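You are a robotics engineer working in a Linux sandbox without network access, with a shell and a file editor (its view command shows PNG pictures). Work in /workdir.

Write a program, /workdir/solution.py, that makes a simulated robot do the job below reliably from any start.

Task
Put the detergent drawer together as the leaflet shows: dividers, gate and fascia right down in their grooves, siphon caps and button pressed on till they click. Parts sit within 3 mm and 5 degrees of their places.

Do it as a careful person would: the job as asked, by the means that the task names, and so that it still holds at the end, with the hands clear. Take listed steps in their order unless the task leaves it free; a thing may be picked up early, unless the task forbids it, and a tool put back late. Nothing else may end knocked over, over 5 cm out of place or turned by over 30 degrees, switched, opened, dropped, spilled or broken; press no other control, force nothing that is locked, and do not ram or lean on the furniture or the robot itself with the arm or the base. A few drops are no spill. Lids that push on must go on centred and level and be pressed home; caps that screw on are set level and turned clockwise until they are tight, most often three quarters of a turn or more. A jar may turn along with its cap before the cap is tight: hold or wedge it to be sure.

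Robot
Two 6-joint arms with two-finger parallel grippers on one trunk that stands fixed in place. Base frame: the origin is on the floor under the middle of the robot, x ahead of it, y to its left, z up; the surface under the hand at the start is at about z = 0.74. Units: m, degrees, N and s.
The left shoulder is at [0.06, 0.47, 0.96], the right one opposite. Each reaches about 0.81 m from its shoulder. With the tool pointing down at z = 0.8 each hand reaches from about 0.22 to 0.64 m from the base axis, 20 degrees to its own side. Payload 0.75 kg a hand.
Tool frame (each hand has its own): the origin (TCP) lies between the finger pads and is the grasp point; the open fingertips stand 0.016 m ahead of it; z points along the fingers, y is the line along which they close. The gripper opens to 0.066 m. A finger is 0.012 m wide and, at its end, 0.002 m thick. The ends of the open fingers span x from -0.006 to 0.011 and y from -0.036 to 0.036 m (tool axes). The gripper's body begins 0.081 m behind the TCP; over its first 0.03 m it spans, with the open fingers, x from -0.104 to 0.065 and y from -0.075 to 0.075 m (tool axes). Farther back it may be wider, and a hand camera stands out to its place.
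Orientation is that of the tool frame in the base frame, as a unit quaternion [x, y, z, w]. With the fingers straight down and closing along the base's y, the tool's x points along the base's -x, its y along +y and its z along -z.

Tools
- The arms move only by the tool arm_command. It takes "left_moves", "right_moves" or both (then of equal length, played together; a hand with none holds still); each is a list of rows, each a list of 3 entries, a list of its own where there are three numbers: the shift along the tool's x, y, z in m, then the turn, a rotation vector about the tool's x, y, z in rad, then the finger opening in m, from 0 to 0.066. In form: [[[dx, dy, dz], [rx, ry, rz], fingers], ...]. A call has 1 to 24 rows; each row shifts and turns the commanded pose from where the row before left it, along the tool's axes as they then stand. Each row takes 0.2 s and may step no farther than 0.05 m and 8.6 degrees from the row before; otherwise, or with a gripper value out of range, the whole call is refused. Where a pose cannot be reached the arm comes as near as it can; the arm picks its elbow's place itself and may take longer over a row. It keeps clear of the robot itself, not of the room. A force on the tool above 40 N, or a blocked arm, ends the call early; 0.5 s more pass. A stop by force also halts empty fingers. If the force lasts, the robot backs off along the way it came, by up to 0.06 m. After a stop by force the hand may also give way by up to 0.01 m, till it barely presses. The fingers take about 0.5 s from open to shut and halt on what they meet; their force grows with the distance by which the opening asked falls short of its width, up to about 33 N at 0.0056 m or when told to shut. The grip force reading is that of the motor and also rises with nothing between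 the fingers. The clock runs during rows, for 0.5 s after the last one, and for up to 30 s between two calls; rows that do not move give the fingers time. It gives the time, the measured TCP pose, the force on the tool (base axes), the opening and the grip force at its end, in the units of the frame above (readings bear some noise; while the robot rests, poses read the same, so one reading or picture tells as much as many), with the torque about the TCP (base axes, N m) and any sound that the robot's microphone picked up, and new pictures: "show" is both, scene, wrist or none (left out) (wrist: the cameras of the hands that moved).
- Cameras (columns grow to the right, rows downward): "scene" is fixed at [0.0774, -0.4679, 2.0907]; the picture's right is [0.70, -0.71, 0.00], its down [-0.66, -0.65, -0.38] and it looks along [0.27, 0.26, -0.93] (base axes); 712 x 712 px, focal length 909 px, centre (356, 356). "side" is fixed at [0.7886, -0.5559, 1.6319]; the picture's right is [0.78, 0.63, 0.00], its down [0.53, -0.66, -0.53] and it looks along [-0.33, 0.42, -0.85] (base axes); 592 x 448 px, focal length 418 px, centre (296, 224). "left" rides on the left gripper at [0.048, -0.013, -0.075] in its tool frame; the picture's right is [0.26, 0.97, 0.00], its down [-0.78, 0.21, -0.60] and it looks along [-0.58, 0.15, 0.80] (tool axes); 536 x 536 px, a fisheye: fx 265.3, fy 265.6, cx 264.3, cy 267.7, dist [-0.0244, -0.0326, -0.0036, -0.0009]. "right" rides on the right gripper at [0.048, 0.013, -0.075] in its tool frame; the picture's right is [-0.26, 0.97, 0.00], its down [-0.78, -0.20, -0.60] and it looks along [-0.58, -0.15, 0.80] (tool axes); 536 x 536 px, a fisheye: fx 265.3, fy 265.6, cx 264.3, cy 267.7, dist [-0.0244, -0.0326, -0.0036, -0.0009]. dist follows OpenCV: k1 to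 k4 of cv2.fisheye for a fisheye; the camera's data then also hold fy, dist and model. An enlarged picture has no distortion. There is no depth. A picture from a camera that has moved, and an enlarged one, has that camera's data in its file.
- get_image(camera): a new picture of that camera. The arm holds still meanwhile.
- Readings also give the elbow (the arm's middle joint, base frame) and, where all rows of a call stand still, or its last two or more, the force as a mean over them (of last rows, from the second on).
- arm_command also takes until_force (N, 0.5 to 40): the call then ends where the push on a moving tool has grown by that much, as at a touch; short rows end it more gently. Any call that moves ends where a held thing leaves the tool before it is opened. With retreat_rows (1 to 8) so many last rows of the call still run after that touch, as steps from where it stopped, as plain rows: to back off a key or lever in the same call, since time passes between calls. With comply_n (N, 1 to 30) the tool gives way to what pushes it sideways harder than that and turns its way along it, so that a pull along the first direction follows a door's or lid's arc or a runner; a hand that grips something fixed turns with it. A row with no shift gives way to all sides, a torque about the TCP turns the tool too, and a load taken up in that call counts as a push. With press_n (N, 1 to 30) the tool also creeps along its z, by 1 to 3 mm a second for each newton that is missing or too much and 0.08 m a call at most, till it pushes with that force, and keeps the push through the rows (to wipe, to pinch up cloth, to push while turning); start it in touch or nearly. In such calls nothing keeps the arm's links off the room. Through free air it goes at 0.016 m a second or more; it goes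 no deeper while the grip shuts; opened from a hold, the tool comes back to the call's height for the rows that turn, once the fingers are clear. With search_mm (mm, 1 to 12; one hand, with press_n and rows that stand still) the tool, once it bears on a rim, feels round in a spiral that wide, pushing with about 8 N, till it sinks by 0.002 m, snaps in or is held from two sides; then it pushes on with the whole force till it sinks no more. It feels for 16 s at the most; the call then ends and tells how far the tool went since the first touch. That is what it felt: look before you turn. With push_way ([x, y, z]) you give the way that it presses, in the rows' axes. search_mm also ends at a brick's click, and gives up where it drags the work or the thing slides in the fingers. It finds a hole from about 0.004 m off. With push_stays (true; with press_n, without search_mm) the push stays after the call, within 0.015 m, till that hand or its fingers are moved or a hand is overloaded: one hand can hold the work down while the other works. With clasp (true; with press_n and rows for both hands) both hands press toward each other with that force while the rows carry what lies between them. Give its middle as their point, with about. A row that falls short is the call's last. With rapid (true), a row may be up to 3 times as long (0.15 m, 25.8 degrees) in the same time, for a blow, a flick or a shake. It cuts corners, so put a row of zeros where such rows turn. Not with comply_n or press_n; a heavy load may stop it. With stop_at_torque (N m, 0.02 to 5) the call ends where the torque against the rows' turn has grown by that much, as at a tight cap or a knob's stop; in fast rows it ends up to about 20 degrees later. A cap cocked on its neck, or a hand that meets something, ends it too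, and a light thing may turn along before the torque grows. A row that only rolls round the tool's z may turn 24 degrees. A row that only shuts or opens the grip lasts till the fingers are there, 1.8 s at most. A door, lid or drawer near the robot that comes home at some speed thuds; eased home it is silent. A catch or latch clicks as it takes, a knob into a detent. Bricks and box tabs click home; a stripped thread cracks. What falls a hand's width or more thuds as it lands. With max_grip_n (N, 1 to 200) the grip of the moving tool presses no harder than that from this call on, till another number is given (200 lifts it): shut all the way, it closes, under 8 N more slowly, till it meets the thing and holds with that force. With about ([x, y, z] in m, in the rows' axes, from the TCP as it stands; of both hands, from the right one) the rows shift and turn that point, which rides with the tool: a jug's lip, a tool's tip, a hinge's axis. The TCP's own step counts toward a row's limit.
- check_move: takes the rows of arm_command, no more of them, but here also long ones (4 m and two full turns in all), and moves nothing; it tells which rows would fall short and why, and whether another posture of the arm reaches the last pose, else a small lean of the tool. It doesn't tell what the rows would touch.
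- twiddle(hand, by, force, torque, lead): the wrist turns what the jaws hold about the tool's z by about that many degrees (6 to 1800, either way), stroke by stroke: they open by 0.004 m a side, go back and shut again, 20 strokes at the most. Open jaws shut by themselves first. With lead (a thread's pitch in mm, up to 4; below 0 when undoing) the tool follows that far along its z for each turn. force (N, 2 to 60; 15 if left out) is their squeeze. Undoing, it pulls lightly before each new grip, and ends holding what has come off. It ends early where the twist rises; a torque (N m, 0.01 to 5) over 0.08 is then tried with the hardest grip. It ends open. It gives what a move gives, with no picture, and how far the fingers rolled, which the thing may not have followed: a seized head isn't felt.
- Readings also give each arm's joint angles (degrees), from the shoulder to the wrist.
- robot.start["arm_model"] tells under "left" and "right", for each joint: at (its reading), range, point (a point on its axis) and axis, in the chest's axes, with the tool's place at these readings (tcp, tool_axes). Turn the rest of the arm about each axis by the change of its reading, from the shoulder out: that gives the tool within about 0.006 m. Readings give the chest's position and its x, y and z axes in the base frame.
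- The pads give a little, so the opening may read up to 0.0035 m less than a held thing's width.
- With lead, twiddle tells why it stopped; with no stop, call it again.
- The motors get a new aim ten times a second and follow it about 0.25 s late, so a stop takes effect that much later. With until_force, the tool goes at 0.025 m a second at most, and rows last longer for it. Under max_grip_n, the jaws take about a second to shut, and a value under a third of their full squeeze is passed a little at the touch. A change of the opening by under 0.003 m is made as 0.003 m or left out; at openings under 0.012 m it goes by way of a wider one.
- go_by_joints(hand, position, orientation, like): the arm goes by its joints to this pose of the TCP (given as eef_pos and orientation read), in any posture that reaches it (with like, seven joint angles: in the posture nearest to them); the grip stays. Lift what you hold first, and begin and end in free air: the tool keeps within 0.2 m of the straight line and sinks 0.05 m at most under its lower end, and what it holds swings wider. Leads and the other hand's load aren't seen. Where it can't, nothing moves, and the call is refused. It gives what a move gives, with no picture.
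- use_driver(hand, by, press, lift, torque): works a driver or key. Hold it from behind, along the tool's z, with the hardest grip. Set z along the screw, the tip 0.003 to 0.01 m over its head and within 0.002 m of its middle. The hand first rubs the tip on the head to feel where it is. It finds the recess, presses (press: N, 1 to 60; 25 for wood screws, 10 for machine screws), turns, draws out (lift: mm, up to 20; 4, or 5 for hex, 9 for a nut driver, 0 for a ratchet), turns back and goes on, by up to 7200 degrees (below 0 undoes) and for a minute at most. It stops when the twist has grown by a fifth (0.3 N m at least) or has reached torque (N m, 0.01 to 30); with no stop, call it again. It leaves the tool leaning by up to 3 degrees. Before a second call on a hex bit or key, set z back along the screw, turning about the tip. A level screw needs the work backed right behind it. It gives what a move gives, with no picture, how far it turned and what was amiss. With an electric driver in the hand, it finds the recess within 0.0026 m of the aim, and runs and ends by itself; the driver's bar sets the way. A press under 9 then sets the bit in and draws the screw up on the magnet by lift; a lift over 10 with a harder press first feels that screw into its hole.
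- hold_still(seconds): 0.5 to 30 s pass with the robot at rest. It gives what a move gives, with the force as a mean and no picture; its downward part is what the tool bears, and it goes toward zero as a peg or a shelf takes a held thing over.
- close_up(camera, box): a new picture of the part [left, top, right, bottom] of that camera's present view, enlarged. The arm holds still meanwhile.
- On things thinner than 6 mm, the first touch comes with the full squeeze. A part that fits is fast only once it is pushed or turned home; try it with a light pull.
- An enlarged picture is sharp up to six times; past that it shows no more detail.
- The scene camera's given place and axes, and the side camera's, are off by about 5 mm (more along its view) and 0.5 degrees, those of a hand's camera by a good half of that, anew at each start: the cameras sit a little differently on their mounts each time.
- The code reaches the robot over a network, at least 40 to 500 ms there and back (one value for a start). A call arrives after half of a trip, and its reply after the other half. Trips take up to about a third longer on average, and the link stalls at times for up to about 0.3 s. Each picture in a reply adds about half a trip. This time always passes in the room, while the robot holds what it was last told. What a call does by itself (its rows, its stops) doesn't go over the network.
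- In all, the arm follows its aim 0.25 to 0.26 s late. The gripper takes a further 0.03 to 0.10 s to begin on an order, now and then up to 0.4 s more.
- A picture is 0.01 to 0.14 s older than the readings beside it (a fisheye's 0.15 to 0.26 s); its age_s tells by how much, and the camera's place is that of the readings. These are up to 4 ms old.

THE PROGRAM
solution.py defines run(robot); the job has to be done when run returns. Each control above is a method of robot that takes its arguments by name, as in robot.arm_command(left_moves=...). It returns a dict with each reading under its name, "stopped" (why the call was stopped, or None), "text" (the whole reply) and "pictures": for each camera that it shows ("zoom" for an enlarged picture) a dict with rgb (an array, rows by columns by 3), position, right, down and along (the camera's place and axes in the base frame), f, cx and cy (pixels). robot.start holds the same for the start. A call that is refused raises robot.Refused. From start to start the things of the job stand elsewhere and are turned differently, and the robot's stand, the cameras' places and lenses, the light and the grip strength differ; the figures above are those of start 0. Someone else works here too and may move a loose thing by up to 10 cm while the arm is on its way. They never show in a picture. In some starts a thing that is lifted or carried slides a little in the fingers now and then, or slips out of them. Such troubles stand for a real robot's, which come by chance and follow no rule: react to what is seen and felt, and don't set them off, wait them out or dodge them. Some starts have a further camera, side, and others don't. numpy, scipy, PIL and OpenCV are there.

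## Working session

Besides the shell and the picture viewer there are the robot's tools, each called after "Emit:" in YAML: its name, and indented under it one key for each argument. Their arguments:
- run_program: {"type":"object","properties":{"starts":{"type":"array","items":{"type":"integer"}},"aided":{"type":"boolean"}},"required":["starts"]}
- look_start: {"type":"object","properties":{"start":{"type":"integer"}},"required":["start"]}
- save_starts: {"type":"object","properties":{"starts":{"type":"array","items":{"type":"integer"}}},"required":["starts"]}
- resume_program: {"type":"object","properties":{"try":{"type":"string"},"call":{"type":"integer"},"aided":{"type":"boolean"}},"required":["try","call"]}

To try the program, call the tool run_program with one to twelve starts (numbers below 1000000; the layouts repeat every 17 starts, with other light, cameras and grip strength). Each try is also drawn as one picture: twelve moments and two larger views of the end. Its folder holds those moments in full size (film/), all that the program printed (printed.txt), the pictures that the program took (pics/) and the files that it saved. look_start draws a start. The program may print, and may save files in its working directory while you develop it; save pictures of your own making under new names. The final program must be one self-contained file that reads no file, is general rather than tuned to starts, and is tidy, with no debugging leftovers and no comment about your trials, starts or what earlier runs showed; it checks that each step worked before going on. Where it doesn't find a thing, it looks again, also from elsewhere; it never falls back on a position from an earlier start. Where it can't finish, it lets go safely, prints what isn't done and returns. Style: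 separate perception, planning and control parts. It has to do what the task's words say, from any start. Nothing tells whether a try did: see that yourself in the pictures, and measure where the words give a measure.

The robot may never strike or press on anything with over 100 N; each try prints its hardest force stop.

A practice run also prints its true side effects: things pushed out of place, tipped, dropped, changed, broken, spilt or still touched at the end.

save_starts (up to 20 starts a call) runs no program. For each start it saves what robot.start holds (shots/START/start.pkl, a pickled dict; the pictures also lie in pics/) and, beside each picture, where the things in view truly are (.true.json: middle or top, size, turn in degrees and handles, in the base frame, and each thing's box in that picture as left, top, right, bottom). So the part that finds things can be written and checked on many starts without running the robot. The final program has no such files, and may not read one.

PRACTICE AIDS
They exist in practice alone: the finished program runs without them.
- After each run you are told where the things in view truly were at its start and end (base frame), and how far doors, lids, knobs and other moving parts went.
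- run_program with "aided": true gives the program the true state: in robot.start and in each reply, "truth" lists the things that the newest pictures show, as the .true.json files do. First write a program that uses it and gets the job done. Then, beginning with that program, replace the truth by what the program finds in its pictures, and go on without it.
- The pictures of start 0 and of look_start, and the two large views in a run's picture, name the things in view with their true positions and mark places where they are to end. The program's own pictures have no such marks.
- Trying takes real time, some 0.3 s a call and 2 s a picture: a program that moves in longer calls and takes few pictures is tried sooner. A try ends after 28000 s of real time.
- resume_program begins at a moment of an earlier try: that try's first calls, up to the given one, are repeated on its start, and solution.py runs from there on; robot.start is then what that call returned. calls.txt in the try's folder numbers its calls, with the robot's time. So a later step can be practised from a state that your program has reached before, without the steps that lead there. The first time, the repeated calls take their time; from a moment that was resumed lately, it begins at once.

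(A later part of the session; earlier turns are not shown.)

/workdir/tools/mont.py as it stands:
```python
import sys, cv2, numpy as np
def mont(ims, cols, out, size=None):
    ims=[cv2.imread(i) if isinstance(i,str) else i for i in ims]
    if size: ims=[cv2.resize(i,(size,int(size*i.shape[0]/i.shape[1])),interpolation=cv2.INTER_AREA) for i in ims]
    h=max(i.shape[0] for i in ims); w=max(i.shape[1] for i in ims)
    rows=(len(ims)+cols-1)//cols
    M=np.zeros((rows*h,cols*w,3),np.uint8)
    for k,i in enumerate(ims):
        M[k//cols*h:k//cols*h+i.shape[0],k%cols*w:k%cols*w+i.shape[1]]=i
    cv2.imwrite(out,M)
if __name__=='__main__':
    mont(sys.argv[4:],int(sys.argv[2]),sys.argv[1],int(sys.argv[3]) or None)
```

View /workdir/view/a.png

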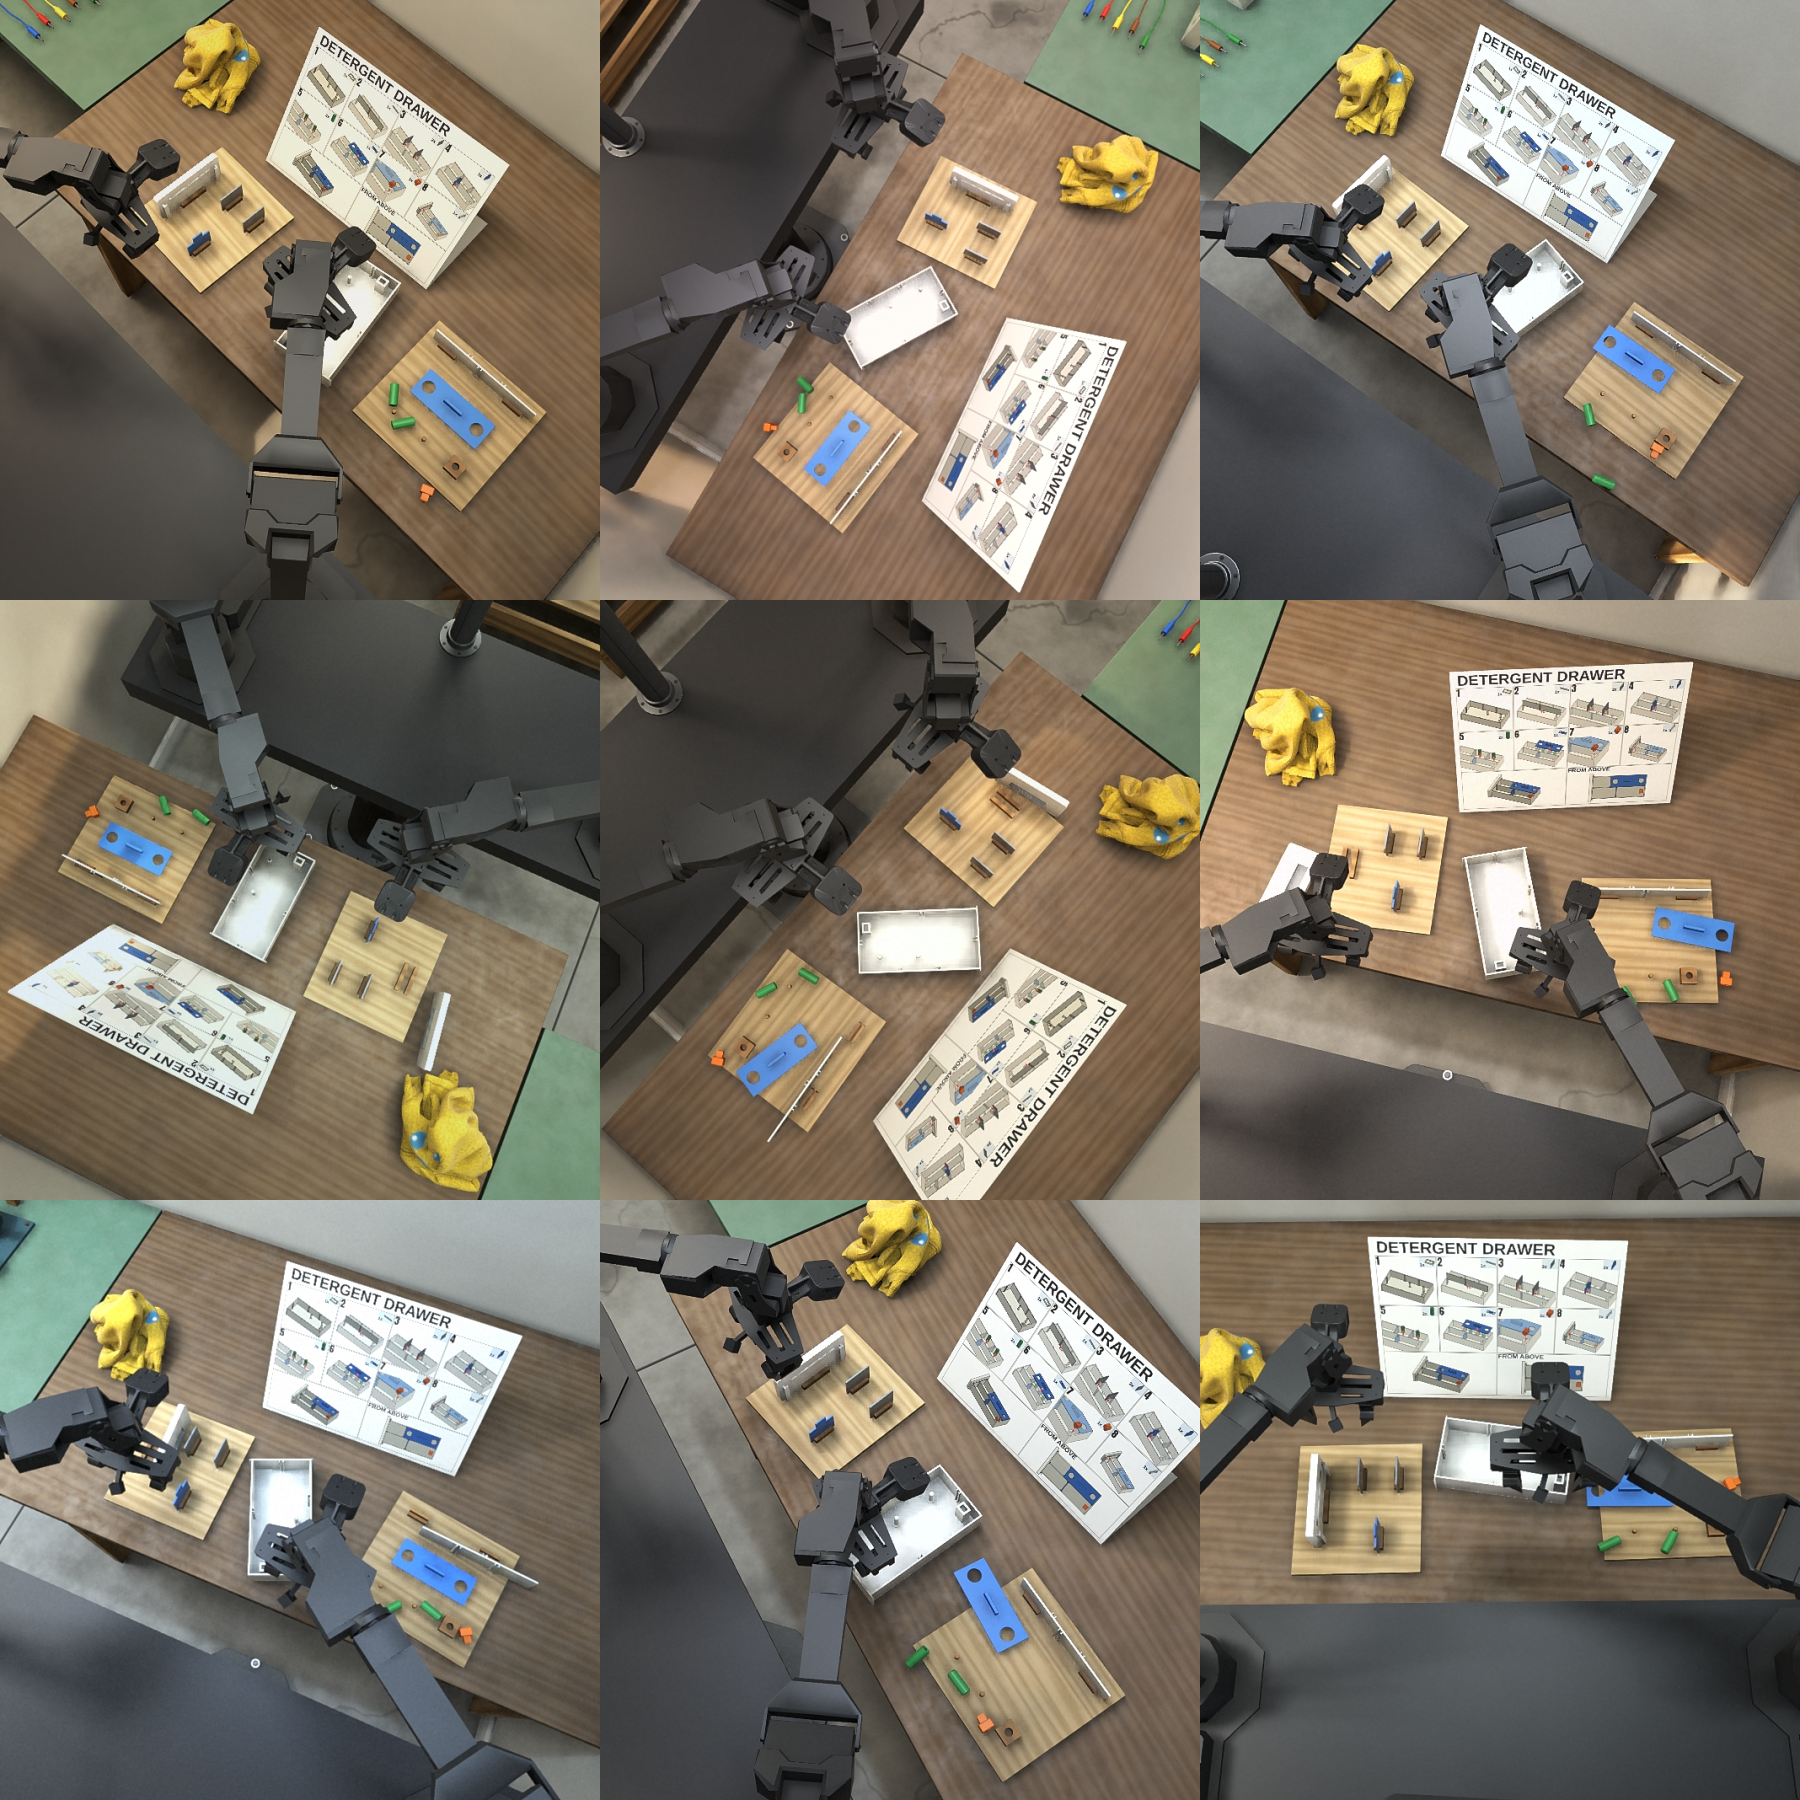

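View /workdir/view/b.png

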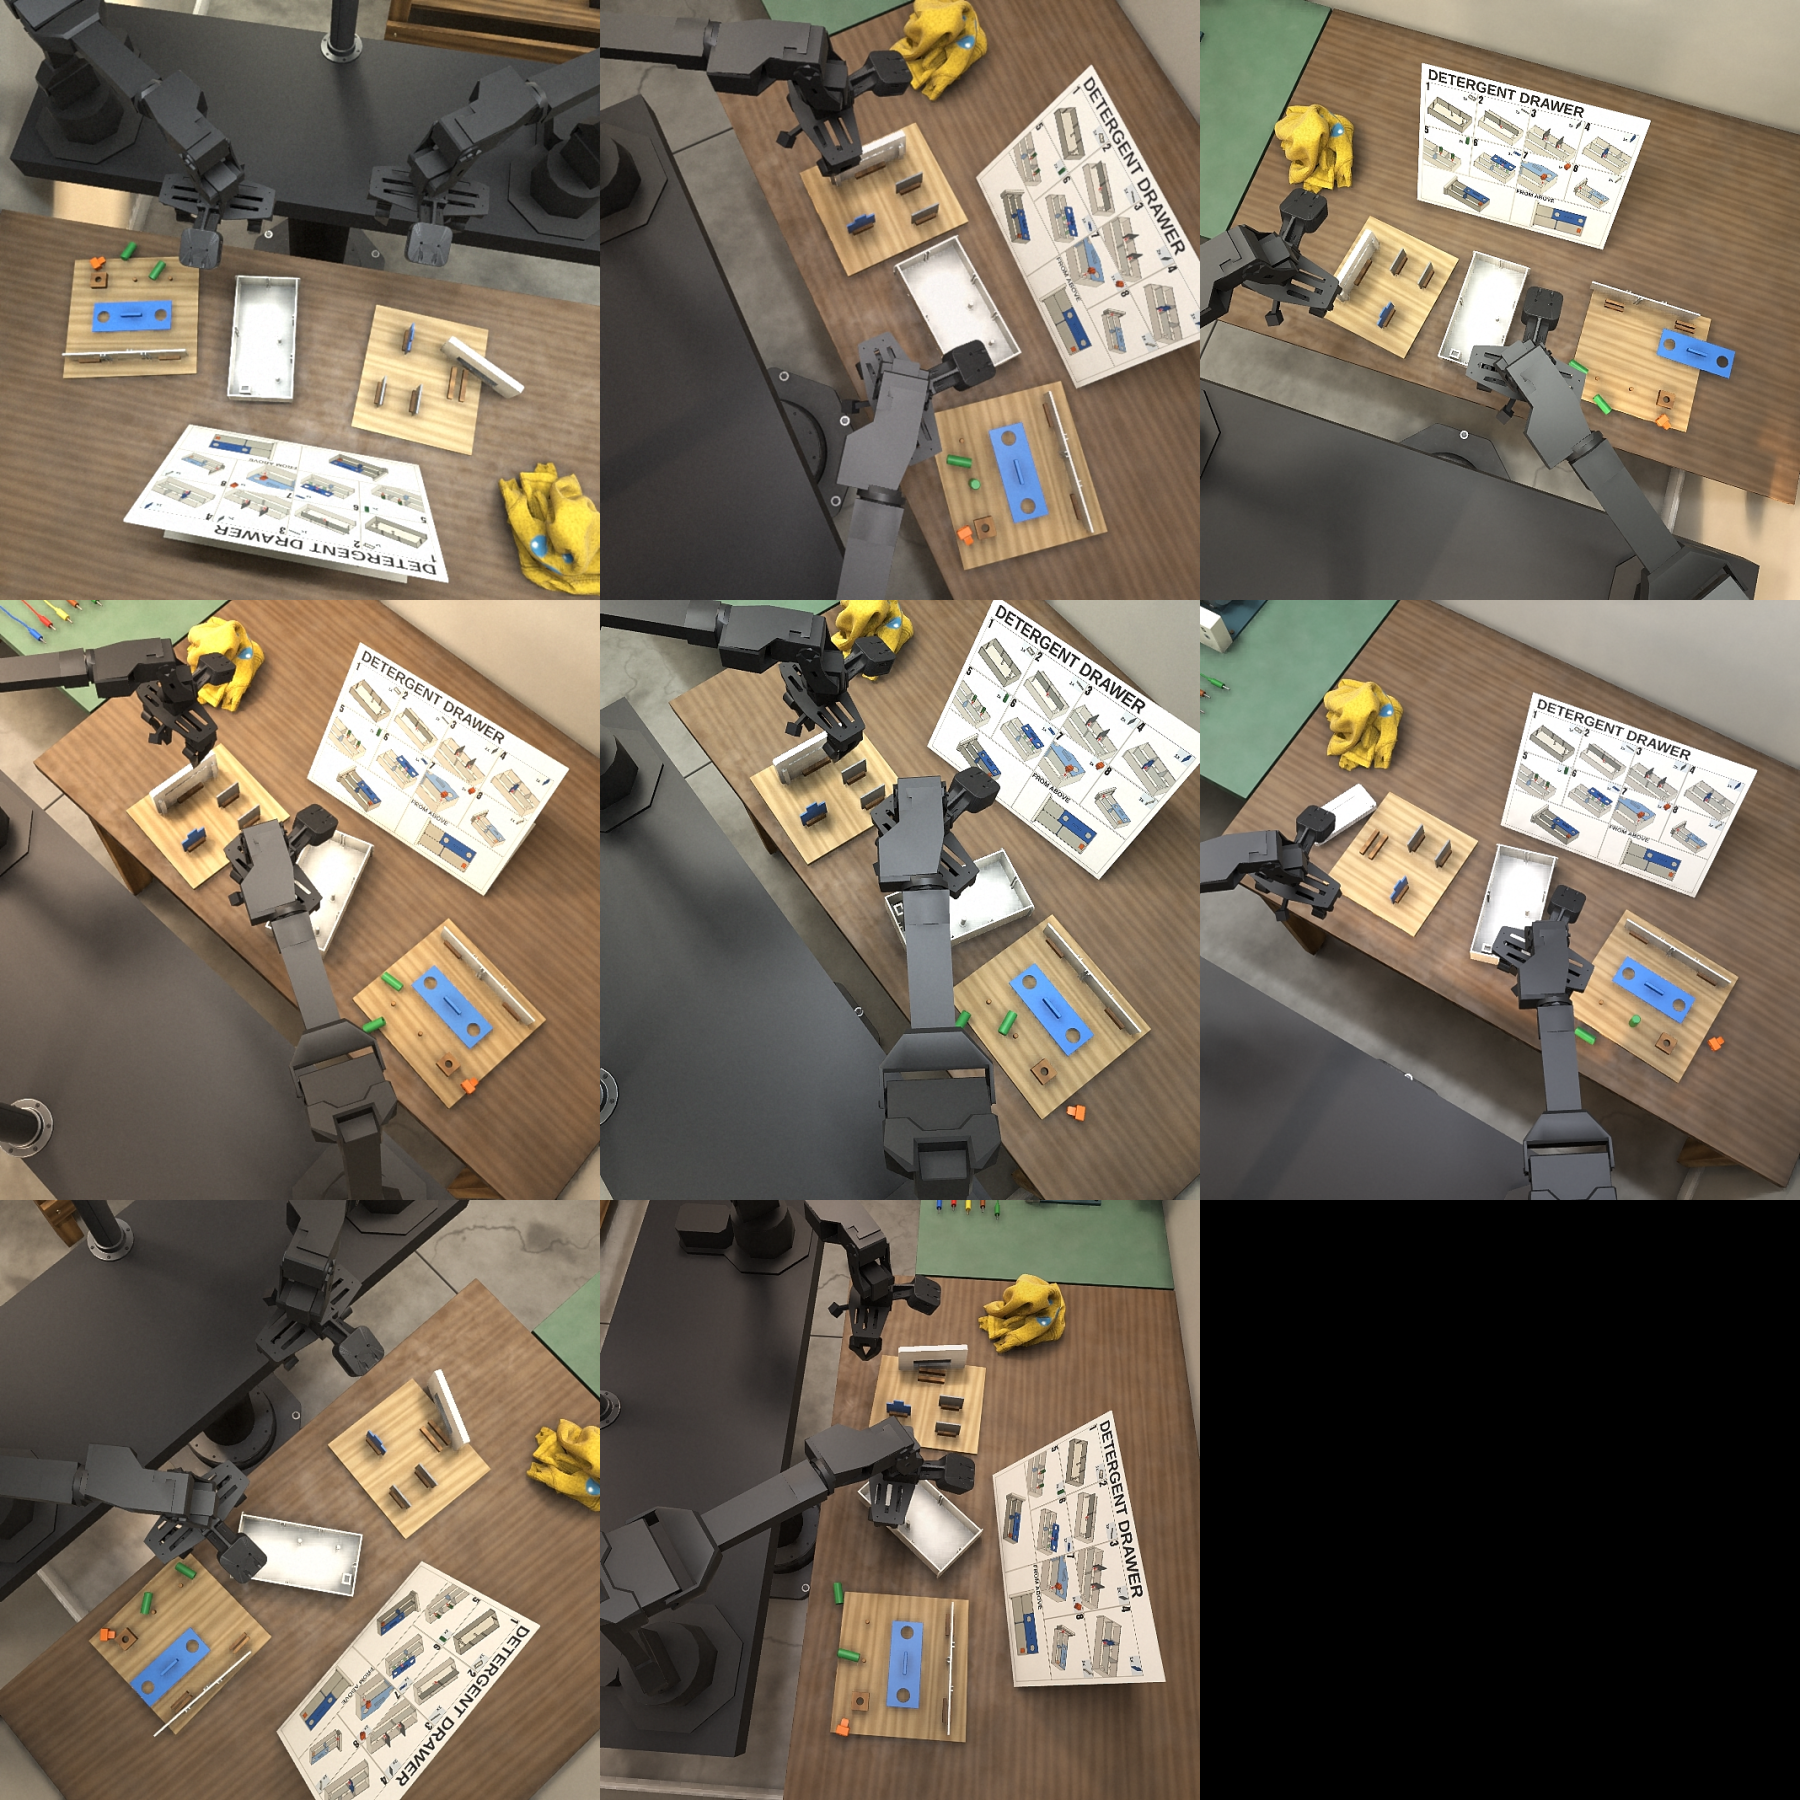

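```bash
cd /workdir; python3 - <<'E'
import json,collections
T=collections.defaultdict(list)
for s in range(17):
    seen=[]
    for c in ['scene','side','left','right']:
        d=json.load(open(f'shots/{s}/pics/000_{c}.true.json'))
        for t in d['things']:
            k=(t['name'],tuple(t['centre']))
            if k in seen: continue
            seen.append(k)
            T[t['name']].append((s,{k:v for k,v in t.items() if k not in('name','box')}))
for n,v in T.items():
    print(n, v[0][1]['size'])
    for s,t in v: print('  ',s,t['centre'],t['yaw'],t['tilt'],t['foot_top_z'], {k:v for k,v in t.items() if k not in ('centre','yaw','tilt','foot_top_z','size')} or '', '' if t['size']==v[0][1]['size'] else t['size'])
E
```

```text
detergent drawer [0.23, 0.126, 0.048]
   0 [0.49, -0.169, 0.764] 8.0 0 [0.74, 0.788]  
   1 [0.469, -0.045, 0.764] 58.0 0 [0.74, 0.788]  
   2 [0.501, -0.12, 0.764] -17.0 0 [0.74, 0.788]  
   3 [0.459, -0.142, 0.764] 178.0 0 [0.74, 0.788]  
   4 [0.476, -0.039, 0.764] -138.0 0 [0.74, 0.788]  
   5 [0.503, -0.089, 0.764] -156.0 0 [0.74, 0.788]  
   6 [0.455, -0.014, 0.764] -157.0 0 [0.74, 0.788]  
   7 [0.451, -0.022, 0.764] 8.0 0 [0.74, 0.788]  
   8 [0.449, -0.004, 0.764] -99.0 0 [0.74, 0.788]  
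   9 [0.43, -0.045, 0.764] 8.0 0 [0.74, 0.788]  
   10 [0.51, 0.023, 0.764] -89.0 0 [0.74, 0.788]  
   11 [0.471, -0.011, 0.764] 180.0 0 [0.74, 0.788]  
   12 [0.432, -0.045, 0.764] -161.0 0 [0.74, 0.788]  
   13 [0.432, -0.08, 0.764] 166.0 0 [0.74, 0.788]  
   14 [0.561, -0.127, 0.764] -165.0 0 [0.74, 0.788]  
   15 [0.479, -0.132, 0.764] 39.0 0 [0.74, 0.788]  
   16 [0.448, -0.152, 0.764] 139.0 0 [0.74, 0.788]  
long divider [0.223, 0.011, 0.044]
   0 [0.589, -0.429, 0.771] -89.0 0 [0.749, 0.793]  
   1 [0.574, -0.352, 0.771] -99.0 0 [0.749, 0.793]  
   2 [0.59, -0.431, 0.771] -93.0 0 [0.749, 0.793]  
   3 [0.556, -0.439, 0.771] -91.0 0 [0.749, 0.793]  
   4 [0.491, -0.379, 0.771] -85.0 0 [0.749, 0.793]  
   5 [0.603, -0.345, 0.771] -77.0 0 [0.749, 0.793]  
   6 [0.521, -0.377, 0.771] 84.0 0 [0.749, 0.793]  
   7 [0.583, -0.301, 0.771] -86.0 0 [0.749, 0.793]  
   8 [0.477, -0.29, 0.771] -88.0 0 [0.749, 0.793]  
   9 [0.508, -0.288, 0.771] -78.0 0 [0.749, 0.793]  
   10 [0.557, -0.276, 0.771] -102.0 0 [0.749, 0.793]  
   11 [0.592, -0.314, 0.771] -90.0 0 [0.749, 0.793]  
   12 [0.51, -0.375, 0.771] -97.0 0 [0.749, 0.793]  
   13 [0.524, -0.315, 0.771] -91.0 0 [0.749, 0.793]  
   14 [0.629, -0.443, 0.771] -94.0 0 [0.749, 0.793]  
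   15 [0.552, -0.422, 0.771] -91.0 0 [0.749, 0.793]  
   16 [0.52, -0.438, 0.771] -90.0 0 [0.749, 0.793]  
short divider [0.003, 0.053, 0.044]
   0 [0.52, 0.149, 0.771] -93.0 0 [0.749, 0.793]  
   0 [0.517, 0.084, 0.771] -93.0 0 [0.749, 0.793]  
   1 [0.55, 0.217, 0.771] -88.0 0 [0.749, 0.793]  
   1 [0.553, 0.152, 0.771] -88.0 0 [0.749, 0.793]  
   2 [0.519, 0.165, 0.771] -95.0 0 [0.749, 0.793]  
   2 [0.513, 0.1, 0.771] -95.0 0 [0.749, 0.793]  
   3 [0.535, 0.117, 0.771] -90.0 0 [0.749, 0.793]  
   3 [0.535, 0.052, 0.771] -90.0 0 [0.749, 0.793]  
   4 [0.48, 0.217, 0.771] -92.0 0 [0.749, 0.793]  
   4 [0.478, 0.152, 0.771] -92.0 0 [0.749, 0.793]  
   5 [0.591, 0.164, 0.771] -84.0 0 [0.749, 0.793]  
   5 [0.598, 0.099, 0.771] -84.0 0 [0.749, 0.793]  
   6 [0.533, 0.214, 0.771] -90.0 0 [0.749, 0.793]  
   6 [0.533, 0.149, 0.771] -90.0 0 [0.749, 0.793]  
   7 [0.516, 0.27, 0.771] -78.0 0 [0.749, 0.793]  
   7 [0.529, 0.206, 0.771] -78.0 0 [0.749, 0.793]  
   8 [0.42, 0.249, 0.771] -89.0 0 [0.749, 0.793]  
   8 [0.421, 0.184, 0.771] -89.0 0 [0.749, 0.793]  
   9 [0.498, 0.25, 0.771] -94.0 0 [0.749, 0.793]  
   9 [0.494, 0.185, 0.771] -94.0 0 [0.749, 0.793]  
   10 [0.539, 0.27, 0.771] -90.0 0 [0.749, 0.793]  
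   10 [0.539, 0.205, 0.771] -90.0 0 [0.749, 0.793]  
   11 [0.519, 0.194, 0.771] -99.0 0 [0.749, 0.793]  
   11 [0.509, 0.129, 0.771] -99.0 0 [0.749, 0.793]  
   12 [0.455, 0.22, 0.771] -96.0 0 [0.749, 0.793]  
   12 [0.448, 0.155, 0.771] -96.0 0 [0.749, 0.793]  
   13 [0.444, 0.247, 0.771] -93.0 0 [0.749, 0.793]  
   13 [0.44, 0.182, 0.771] -93.0 0 [0.749, 0.793]  
   14 [0.591, 0.116, 0.771] -92.0 0 [0.749, 0.793]  
   14 [0.589, 0.051, 0.771] -92.0 0 [0.749, 0.793]  
   15 [0.53, 0.155, 0.771] -93.0 0 [0.749, 0.793]  
   15 [0.527, 0.09, 0.771] -93.0 0 [0.749, 0.793]  
   16 [0.504, 0.108, 0.771] -94.0 0 [0.749, 0.793]  
   16 [0.499, 0.044, 0.771] -94.0 0 [0.749, 0.793]  
liquid gate [0.003, 0.053, 0.054]
   0 [0.408, 0.121, 0.776] -93.0 0 [0.749, 0.803]  
   1 [0.442, 0.18, 0.776] -88.0 0 [0.749, 0.803]  
   2 [0.406, 0.142, 0.776] -95.0 0 [0.749, 0.803]  
   3 [0.425, 0.084, 0.776] -90.0 0 [0.749, 0.803]  
   4 [0.369, 0.187, 0.776] -92.0 0 [0.749, 0.803]  
   5 [0.485, 0.119, 0.776] -84.0 0 [0.749, 0.803]  
   6 [0.423, 0.181, 0.776] -90.0 0 [0.749, 0.803]  
   7 [0.415, 0.215, 0.776] -78.0 0 [0.749, 0.803]  
   8 [0.31, 0.215, 0.776] -89.0 0 [0.749, 0.803]  
   9 [0.386, 0.224, 0.776] -94.0 0 [0.749, 0.803]  
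   10 [0.429, 0.238, 0.776] -90.0 0 [0.749, 0.803]  
   11 [0.405, 0.179, 0.776] -99.0 0 [0.749, 0.803]  
   12 [0.342, 0.199, 0.776] -96.0 0 [0.749, 0.803]  
   13 [0.332, 0.22, 0.776] -93.0 0 [0.749, 0.803]  
   14 [0.48, 0.086, 0.776] -92.0 0 [0.749, 0.803]  
   15 [0.419, 0.127, 0.776] -93.0 0 [0.749, 0.803]  
   16 [0.392, 0.084, 0.776] -94.0 0 [0.749, 0.803]  
softener cover [0.15, 0.058, 0.021]
   0 [0.509, -0.43, 0.759] -89.0 0 [0.749, 0.77]  
   1 [0.495, -0.339, 0.759] -99.0 0 [0.749, 0.77]  
   2 [0.528, -0.368, 0.759] -92.0 0 [0.749, 0.77]  
   3 [0.476, -0.437, 0.759] -91.0 0 [0.749, 0.77]  
   4 [0.415, -0.381, 0.759] -102.0 0 [0.749, 0.77]  
   5 [0.555, -0.44, 0.759] 91.0 0 [0.749, 0.77]  
   6 [0.472, -0.316, 0.759] -100.0 0 [0.749, 0.77]  
   7 [0.513, -0.195, 0.759] 88.0 0 [0.749, 0.77]  
   8 [0.393, -0.221, 0.759] 90.0 0 [0.749, 0.77]  
   9 [0.43, -0.305, 0.759] -78.0 0 [0.749, 0.77]  
   10 [0.478, -0.259, 0.759] -102.0 0 [0.749, 0.77]  
   11 [0.523, -0.445, 0.759] 89.0 0 [0.749, 0.77]  
   12 [0.431, -0.366, 0.759] -97.0 0 [0.749, 0.77]  
   13 [0.444, -0.314, 0.759] -91.0 0 [0.749, 0.77]  
   14 [0.549, -0.437, 0.759] -94.0 0 [0.749, 0.77]  
   15 [0.476, -0.445, 0.759] 91.0 0 [0.749, 0.77]  
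   16 [0.44, -0.438, 0.759] -90.0 0 [0.749, 0.77]  
drawer fascia [0.019, 0.15, 0.07]
   0 [0.473, 0.219, 0.784] -93.0 0 [0.749, 0.819]  
   1 [0.498, 0.283, 0.784] -88.0 0 [0.749, 0.819]  
   2 [0.511, 0.263, 0.784] -96.0 0 [0.749, 0.819]  
   3 [0.556, 0.274, 0.775] 97.0 0 [0.74, 0.81]  
   4 [0.454, 0.334, 0.784] 98.0 0 [0.749, 0.819]  
   5 [0.467, 0.327, 0.749] -99.0 90 [0.74, 0.759]  
   6 [0.508, 0.247, 0.784] 95.0 0 [0.749, 0.819]  
   7 [0.453, 0.326, 0.784] -78.0 0 [0.749, 0.819]  
   8 [0.369, 0.316, 0.784] -89.0 0 [0.749, 0.819]  
   9 [0.419, 0.356, 0.784] 152.0 0 [0.749, 0.819]  
   10 [0.49, 0.338, 0.784] -90.0 0 [0.749, 0.819]  
   11 [0.481, 0.268, 0.784] -99.0 0 [0.749, 0.819]  
   12 [0.412, 0.292, 0.784] -96.0 0 [0.749, 0.819]  
   13 [0.398, 0.317, 0.784] -93.0 0 [0.749, 0.819]  
   14 [0.566, 0.29, 0.754] 67.0 98 [0.74, 0.768]  
   15 [0.466, 0.273, 0.784] 68.0 0 [0.749, 0.819]  
   16 [0.457, 0.213, 0.784] 96.0 0 [0.749, 0.819]  
siphon cap [0.016, 0.016, 0.04]
   0 [0.454, -0.34, 0.757] 35.0 90 [0.749, 0.765]  
   0 [0.428, -0.386, 0.757] -33.0 90 [0.749, 0.765]  
   1 [0.372, -0.262, 0.754] 176.0 69 [0.74, 0.769]  
   1 [0.386, -0.297, 0.757] 26.0 90 [0.748, 0.766]  
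   2 [0.389, -0.355, 0.757] -49.0 89 [0.747, 0.766]  
   2 [0.303, -0.442, 0.748] 12.0 90 [0.737, 0.759]  
   3 [0.356, -0.342, 0.757] -94.0 90 [0.749, 0.765]  
   3 [0.366, -0.424, 0.757] -126.0 90 [0.749, 0.765]  
   4 [0.357, -0.227, 0.757] -162.0 90 [0.749, 0.765]  
   4 [0.313, -0.299, 0.757] -99.0 90 [0.749, 0.765]  
   5 [0.401, -0.344, 0.757] 22.0 90 [0.749, 0.765]  
   5 [0.431, -0.419, 0.757] 25.0 90 [0.749, 0.765]  
   6 [0.376, -0.264, 0.757] -16.0 90 [0.749, 0.765]  
   6 [0.4, -0.333, 0.757] -97.0 90 [0.749, 0.765]  
   7 [0.366, -0.212, 0.755] -173.0 117 [0.739, 0.772]  
   7 [0.403, -0.278, 0.757] 19.0 90 [0.749, 0.765]  
   8 [0.295, -0.18, 0.757] -47.0 90 [0.749, 0.765]  
   8 [0.296, -0.282, 0.757] 143.0 90 [0.749, 0.765]  
   9 [0.33, -0.282, 0.757] 70.0 90 [0.748, 0.766]  
   9 [0.299, -0.351, 0.753] -148.0 73 [0.738, 0.768]  
   10 [0.399, -0.202, 0.757] 140.0 90 [0.749, 0.765]  
   10 [0.404, -0.243, 0.769] -102.0 0 [0.749, 0.789]  
   11 [0.423, -0.225, 0.757] -19.0 90 [0.747, 0.766]  
   11 [0.368, -0.289, 0.757] -37.0 89 [0.747, 0.766]  
   12 [0.393, -0.26, 0.757] -11.0 90 [0.749, 0.765]  
   12 [0.311, -0.288, 0.756] 157.0 120 [0.739, 0.773]  
   13 [0.31, -0.241, 0.754] -161.0 110 [0.739, 0.768]  
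   13 [0.37, -0.288, 0.757] -69.0 90 [0.748, 0.766]  
   14 [0.41, -0.364, 0.748] 176.0 90 [0.738, 0.758]  
   14 [0.473, -0.431, 0.769] -94.0 0 [0.749, 0.789]  
   15 [0.36, -0.309, 0.757] 107.0 90 [0.748, 0.766]  
   15 [0.357, -0.404, 0.757] 38.0 90 [0.748, 0.766]  
   16 [0.303, -0.318, 0.748] -167.0 90 [0.739, 0.757]  
   16 [0.335, -0.431, 0.757] 164.0 90 [0.749, 0.765]  
release button [0.016, 0.022, 0.026]
   0 [0.367, -0.494, 0.748] -157.0 90 [0.74, 0.756]  
   1 [0.355, -0.371, 0.754] -66.0 102 [0.74, 0.767]  
   2 [0.401, -0.491, 0.757] -175.0 90 [0.749, 0.765]  
   3 [0.445, -0.557, 0.757] -63.0 90 [0.749, 0.765]  
   4 [0.329, -0.45, 0.757] 147.0 90 [0.749, 0.765]  
   5 [0.478, -0.517, 0.748] 4.0 90 [0.74, 0.756]  
   6 [0.382, -0.404, 0.757] -134.0 90 [0.749, 0.765]  
   7 [0.407, -0.35, 0.757] 91.0 90 [0.749, 0.765]  
   8 [0.404, -0.403, 0.757] -68.0 90 [0.749, 0.765]  
   9 [0.334, -0.401, 0.757] 134.0 90 [0.749, 0.765]  
   10 [0.357, -0.31, 0.757] -87.0 90 [0.749, 0.765]  
   11 [0.37, -0.415, 0.757] -147.0 90 [0.749, 0.765]  
   12 [0.346, -0.476, 0.757] -44.0 90 [0.749, 0.765]  
   13 [0.367, -0.459, 0.748] 130.0 90 [0.74, 0.756]  
   14 [0.518, -0.584, 0.748] -16.0 90 [0.74, 0.756]  
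   15 [0.354, -0.494, 0.757] 47.0 90 [0.749, 0.765]  
   16 [0.339, -0.551, 0.757] 83.0 90 [0.749, 0.765]  
divider board [0.22, 0.24, 0.02]
   0 [0.47, 0.156, 0.75] -93.0 0 [0.74, 0.76]  
   1 [0.5, 0.22, 0.75] -88.0 0 [0.74, 0.76]  
   2 [0.47, 0.175, 0.75] -95.0 0 [0.74, 0.76]  
   3 [0.485, 0.122, 0.75] -90.0 0 [0.74, 0.76]  
   4 [0.43, 0.224, 0.75] -92.0 0 [0.74, 0.76]  
   5 [0.541, 0.163, 0.75] -84.0 0 [0.74, 0.76]  
   6 [0.483, 0.219, 0.75] -90.0 0 [0.74, 0.76]  
   7 [0.466, 0.264, 0.75] -78.0 0 [0.74, 0.76]  
   8 [0.37, 0.254, 0.75] -89.0 0 [0.74, 0.76]  
   9 [0.449, 0.258, 0.75] -94.0 0 [0.74, 0.76]  
   10 [0.489, 0.275, 0.75] -90.0 0 [0.74, 0.76]  
   11 [0.471, 0.207, 0.75] -99.0 0 [0.74, 0.76]  
   12 [0.406, 0.23, 0.75] -96.0 0 [0.74, 0.76]  
   13 [0.394, 0.255, 0.75] -93.0 0 [0.74, 0.76]  
   14 [0.541, 0.122, 0.75] -92.0 0 [0.74, 0.76]  
   15 [0.481, 0.162, 0.75] -93.0 0 [0.74, 0.76]  
   16 [0.455, 0.117, 0.75] -94.0 0 [0.74, 0.76]  
siphon board [0.25, 0.24, 0.022]
   0 [0.504, -0.43, 0.751] -89.0 0 [0.74, 0.762]  
   1 [0.49, -0.338, 0.751] -99.0 0 [0.74, 0.762]  
   3 [0.471, -0.437, 0.751] -91.0 0 [0.74, 0.762]  
   4 [0.418, -0.33, 0.751] -86.0 0 [0.74, 0.762]  
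   5 [0.52, -0.363, 0.751] -77.0 0 [0.74, 0.762]  
   6 [0.467, -0.315, 0.751] -100.0 0 [0.74, 0.762]  
   7 [0.498, -0.307, 0.751] -86.0 0 [0.74, 0.762]  
   8 [0.392, -0.293, 0.751] -88.0 0 [0.74, 0.762]  
   9 [0.425, -0.306, 0.751] -78.0 0 [0.74, 0.762]  
   10 [0.473, -0.258, 0.751] -102.0 0 [0.74, 0.762]  
   11 [0.485, -0.338, 0.751] -90.0 0 [0.74, 0.762]  
   12 [0.426, -0.365, 0.751] -97.0 0 [0.74, 0.762]  
   13 [0.439, -0.313, 0.751] -91.0 0 [0.74, 0.762]  
   14 [0.544, -0.437, 0.751] -94.0 0 [0.74, 0.762]  
   15 [0.45, -0.401, 0.751] -87.0 0 [0.74, 0.762]  
   16 [0.435, -0.438, 0.751] -90.0 0 [0.74, 0.762]  
drawer leaflet [0.42, 0.193, 0.265]
   0 [0.742, -0.03, 0.873] -88.0 0 [0.74, 1.005]  
   3 [0.734, -0.198, 0.873] -90.0 0 [0.74, 1.005]  
   8 [0.679, 0.007, 0.873] -92.0 0 [0.74, 1.005]  
   9 [0.705, 0.06, 0.873] -90.0 0 [0.74, 1.005]  
   10 [0.744, 0.02, 0.873] -94.0 0 [0.74, 1.005]  
   13 [0.732, 0.031, 0.873] -80.0 0 [0.74, 1.005]  
   15 [0.767, -0.156, 0.873] -83.0 0 [0.74, 1.005]  
   16 [0.716, -0.246, 0.873] -84.0 0 [0.74, 1.005]  Traceback (most recent call last):
  File "<stdin>", line 13, in <module>
KeyError: 'size'
```

```bash
cd /workdir; cat > solution.py <<'E'
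import numpy as np, cv2, pickle
from scipy.spatial.transform import Rotation as Rot
def run(robot):
    r=robot.arm_command(left_moves=[[[0.02,0.03,-0.01],[0,0,0],0.066]]*6, right_moves=[[[0.02,-0.05,-0.01],[0,0,0],0.066]]*6, show='scene')
    print(r['text'])
    for box in ([190,40,360,210],[340,40,510,210],[200,130,360,250],[340,130,510,250],[270,240,450,380]):
        r=robot.close_up(camera='scene',box=box)
        print(r['text'], {k:v for k,v in r['pictures']['zoom'].items() if k!='rgb'}, r['pictures']['zoom']['rgb'].shape)
E
```

```text
(no output)
```

Emit:
run_program:
  starts: [8]
  aided: true

```text
start 8: the program crashed; ended at 0 s after 1 calls; force stops 0; side effects: none; picture: runs/002_start8/film.png
truly, at the start (base frame, m): detergent drawer middle [0.449, -0.004, 0.764], turned -99.0 degrees; long divider middle [0.477, -0.29, 0.771], turned -88.0 degrees; short divider middle [0.42, 0.249, 0.771], turned -89.0 degrees; short divider middle [0.421, 0.184, 0.771], turned -89.0 degrees; liquid gate middle [0.31, 0.215, 0.776], turned -89.0 degrees; softener cover middle [0.393, -0.221, 0.759], turned 90.0 degrees; drawer fascia middle [0.369, 0.316, 0.784], turned -89.0 degrees; siphon cap middle [0.295, -0.18, 0.757], turned -47.0 degrees; siphon cap middle [0.296, -0.282, 0.757], turned 143.0 degrees; release button middle [0.404, -0.403, 0.757], turned -68.0 degrees; divider board middle [0.37, 0.254, 0.75], turned -89.0 degrees; drawer leaflet middle [0.679, 0.007, 0.873], turned -92.0 degrees; yellow t-shirt middle [0.625, 0.514, 0.775], its own corners (two of the hem, then the upper outer ends) [[0.63, 0.594, 0.742], [0.648, 0.518, 0.741], [0.527, 0.497, 0.741], [0.698, 0.574, 0.743]], the middle of its top edge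 [0.572, 0.422, 0.742], 17% lying open; siphon board middle [0.392, -0.293, 0.751], turned -88.0 degrees
truly, at the end (base frame, m): detergent drawer middle [0.449, -0.004, 0.764], turned -99.0 degrees; long divider middle [0.477, -0.29, 0.771], turned -88.0 degrees; short divider middle [0.42, 0.249, 0.771], turned -89.0 degrees; short divider middle [0.421, 0.184, 0.771], turned -89.0 degrees; liquid gate middle [0.31, 0.215, 0.776], turned -89.0 degrees; softener cover middle [0.393, -0.221, 0.759], turned 90.0 degrees; drawer fascia middle [0.369, 0.316, 0.784], turned -89.0 degrees; siphon cap middle [0.295, -0.18, 0.757], turned -47.0 degrees; siphon cap middle [0.296, -0.282, 0.757], turned 143.0 degrees; release button middle [0.404, -0.403, 0.757], turned -68.0 degrees; divider board middle [0.37, 0.254, 0.75], turned -89.0 degrees; drawer leaflet middle [0.679, 0.007, 0.873], turned -92.0 degrees; yellow t-shirt middle [0.625, 0.514, 0.775], its own corners (two of the hem, then the upper outer ends) [[0.63, 0.594, 0.742], [0.648, 0.518, 0.741], [0.527, 0.497, 0.741], [0.698, 0.574, 0.743]], the middle of its top edge [0.572, 0.422, 0.742], 17% lying open; siphon board middle [0.392, -0.293, 0.751], turned -88.0 degrees
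Traceback (most recent call last):
  File "solution.py", line 4, in run
    r=robot.arm_command(left_moves=[[[0.02,0.03,-0.01],[0,0,0],0.066]]*6, right_moves=[[[0.02,-0.05,-0.01],[0,0,0],0.066]]*6, show='scene')
Refused: row 1 steps farther than a row can; nothing moved
```

```bash
cd /workdir; sed -i 's/\[0.02,-0.05,-0.01\]/[0.01,-0.045,-0.01]/' solution.py
```

```text
(no output)
```

Emit:
run_program:
  starts: [8]
  aided: true

```text
start 8: the program ran to its end; ended at 5 s after 6 calls; force stops 0; side effects: none; picture: runs/003_start8/film.png
truly, at the start (base frame, m): detergent drawer middle [0.449, -0.004, 0.764], turned -99.0 degrees; long divider middle [0.477, -0.29, 0.771], turned -88.0 degrees; short divider middle [0.42, 0.249, 0.771], turned -89.0 degrees; short divider middle [0.421, 0.184, 0.771], turned -89.0 degrees; liquid gate middle [0.31, 0.215, 0.776], turned -89.0 degrees; softener cover middle [0.393, -0.221, 0.759], turned 90.0 degrees; drawer fascia middle [0.369, 0.316, 0.784], turned -89.0 degrees; siphon cap middle [0.295, -0.18, 0.757], turned -47.0 degrees; siphon cap middle [0.296, -0.282, 0.757], turned 143.0 degrees; release button middle [0.404, -0.403, 0.757], turned -68.0 degrees; divider board middle [0.37, 0.254, 0.75], turned -89.0 degrees; drawer leaflet middle [0.679, 0.007, 0.873], turned -92.0 degrees; yellow t-shirt middle [0.625, 0.514, 0.775], its own corners (two of the hem, then the upper outer ends) [[0.63, 0.594, 0.742], [0.648, 0.518, 0.741], [0.527, 0.497, 0.741], [0.698, 0.574, 0.743]], the middle of its top edge [0.572, 0.422, 0.742], 17% lying open; siphon board middle [0.392, -0.293, 0.751], turned -88.0 degrees
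truly, at the end (base frame, m): detergent drawer middle [0.449, -0.004, 0.764], turned -99.0 degrees; long divider middle [0.477, -0.29, 0.771], turned -88.0 degrees; short divider middle [0.42, 0.249, 0.771], turned -89.0 degrees; short divider middle [0.421, 0.184, 0.771], turned -89.0 degrees; liquid gate middle [0.31, 0.215, 0.776], turned -89.0 degrees; softener cover middle [0.393, -0.221, 0.759], turned 90.0 degrees; drawer fascia middle [0.369, 0.316, 0.784], turned -89.0 degrees; siphon cap middle [0.295, -0.18, 0.757], turned -47.0 degrees; siphon cap middle [0.296, -0.282, 0.757], turned 143.0 degrees; release button middle [0.404, -0.403, 0.757], turned -68.0 degrees; divider board middle [0.37, 0.254, 0.75], turned -89.0 degrees; siphon board middle [0.392, -0.293, 0.751], turned -88.0 degrees; yellow t-shirt middle [0.625, 0.514, 0.775], its own corners (two of the hem, then the upper outer ends) [[0.63, 0.594, 0.742], [0.648, 0.518, 0.741], [0.527, 0.497, 0.741], [0.698, 0.574, 0.743]], the middle of its top edge [0.572, 0.422, 0.742], 17% lying open
time: 2.0
left_eef_pos: [0.2971, 0.4212, 1.0722]
left_orientation: [0.001, 1.0, 0.001, -0.002]
left_wrist_force: [3.4, -0.6, 2.8]
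left_wrist_torque: [-0.11, -0.12, 0.02]
left_width: 0.066
left_grip_force: 0.2
left_joint angles: [11.6, -21.9, 0.0, 109.7, 0.0, 92.6, 11.5]
left_elbow: [0.0051, 0.4809, 1.2608]
right_eef_pos: [0.2244, -0.3239, 1.1347]
right_orientation: [-0.002, 1.0, 0.0, -0.002]
right_wrist_force: [1.9, 2.7, 3.2]
right_wrist_torque: [0.16, -0.15, -0.01]
right_width: 0.066
right_grip_force: 0.1
right_joint angles: [41.5, -24.3, 0.0, 99.6, 0.2, 105.0, 41.2]
right_elbow: [0.008, -0.5159, 1.2581]
left joints allow a turn about the tool's z of: [180.0, -160.0]
right joints allow a turn about the tool's z of: [130.0, -210.0]
chest position: [-0.0001, -0.0001, 0.9599]
chest axes: [[1.0, 0.0, 0.0], [0.0, 1.0, 0.0], [0.0, 0.0, 1.0]]
4.19 times; it has an f, cx and cy of its own {'position': array([-0.1234,  0.0067,  2.0754]), 'right': array([-0.004, -1.   ,  0.   ]), 'down': array([-0.9332,  0.0038, -0.3594]), 'along': array([ 0.3594, -0.0014, -0.9332]), 'f': 4007.7, 'cx': 695.2, 'cy': 1323.5, 'age_s': 0.136} (712, 712, 3)
4.19 times; it has an f, cx and cy of its own {'position': array([-0.1234,  0.0067,  2.0754]), 'right': array([-0.004, -1.   ,  0.   ]), 'down': array([-0.9332,  0.0038, -0.3594]), 'along': array([ 0.3594, -0.0014, -0.9332]), 'f': 4007.7, 'cx': 67.0, 'cy': 1323.5, 'age_s': 0.132} (712, 712, 3)
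4.45 times; it has an f, cx and cy of its own {'position': array([-0.1234,  0.0067,  2.0754]), 'right': array([-0.004, -1.   ,  0.   ]), 'down': array([-0.9332,  0.0038, -0.3594]), 'along': array([ 0.3594, -0.0014, -0.9332]), 'f': 4258.2, 'cx': 694.2, 'cy': 1094.7, 'age_s': 0.12} (712, 712, 3)
4.19 times; it has an f, cx and cy of its own {'position': array([-0.1234,  0.0067,  2.0754]), 'right': array([-0.004, -1.   ,  0.   ]), 'down': array([-0.9332,  0.0038, -0.3594]), 'along': array([ 0.3594, -0.0014, -0.9332]), 'f': 4007.7, 'cx': 67.0, 'cy': 1051.2, 'age_s': 0.126} (712, 712, 3)
3.96 times; it has an f, cx and cy of its own {'position': array([-0.1234,  0.0067,  2.0754]), 'right': array([-0.004, -1.   ,  0.   ]), 'down': array([-0.9332,  0.0038, -0.3594]), 'along': array([ 0.3594, -0.0014, -0.9332]), 'f': 3785.1, 'cx': 340.2, 'cy': 538.0, 'age_s': 0.138} (712, 712, 3)
```

```bash
cd /workdir; ls -R runs/003_start8; cat runs/003_start8/calls.txt; python3 tools/mont.py view/a.png 2 0 $(ls runs/003_start8/pics/*zoom*.png | head -4)
```

```text
runs/003_start8:
calls.txt
film
film.png
pics
printed.txt
solution.py

runs/003_start8/film:
00_0s.png
01_0s.png
02_0s.png
03_2s.png
04_2s.png
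05_2s.png
06_2s.png
07_2s.png
08_2s.png
09_5s.png
10_5s.png
11_5s.png

runs/003_start8/pics:
000_left.json
000_left.png
000_right.json
000_right.png
000_scene.json
000_scene.png
000_side.json
000_side.png
001_scene.json
001_scene.png
002_zoom.json
002_zoom.png
003_zoom.json
003_zoom.png
004_zoom.json
004_zoom.png
005_zoom.json
005_zoom.png
006_zoom.json
006_zoom.png
1 2.0 s arm_command
2 2.5 s close_up
3 3.1 s close_up
4 3.6 s close_up
5 4.2 s close_up
6 4.8 s close_up
```

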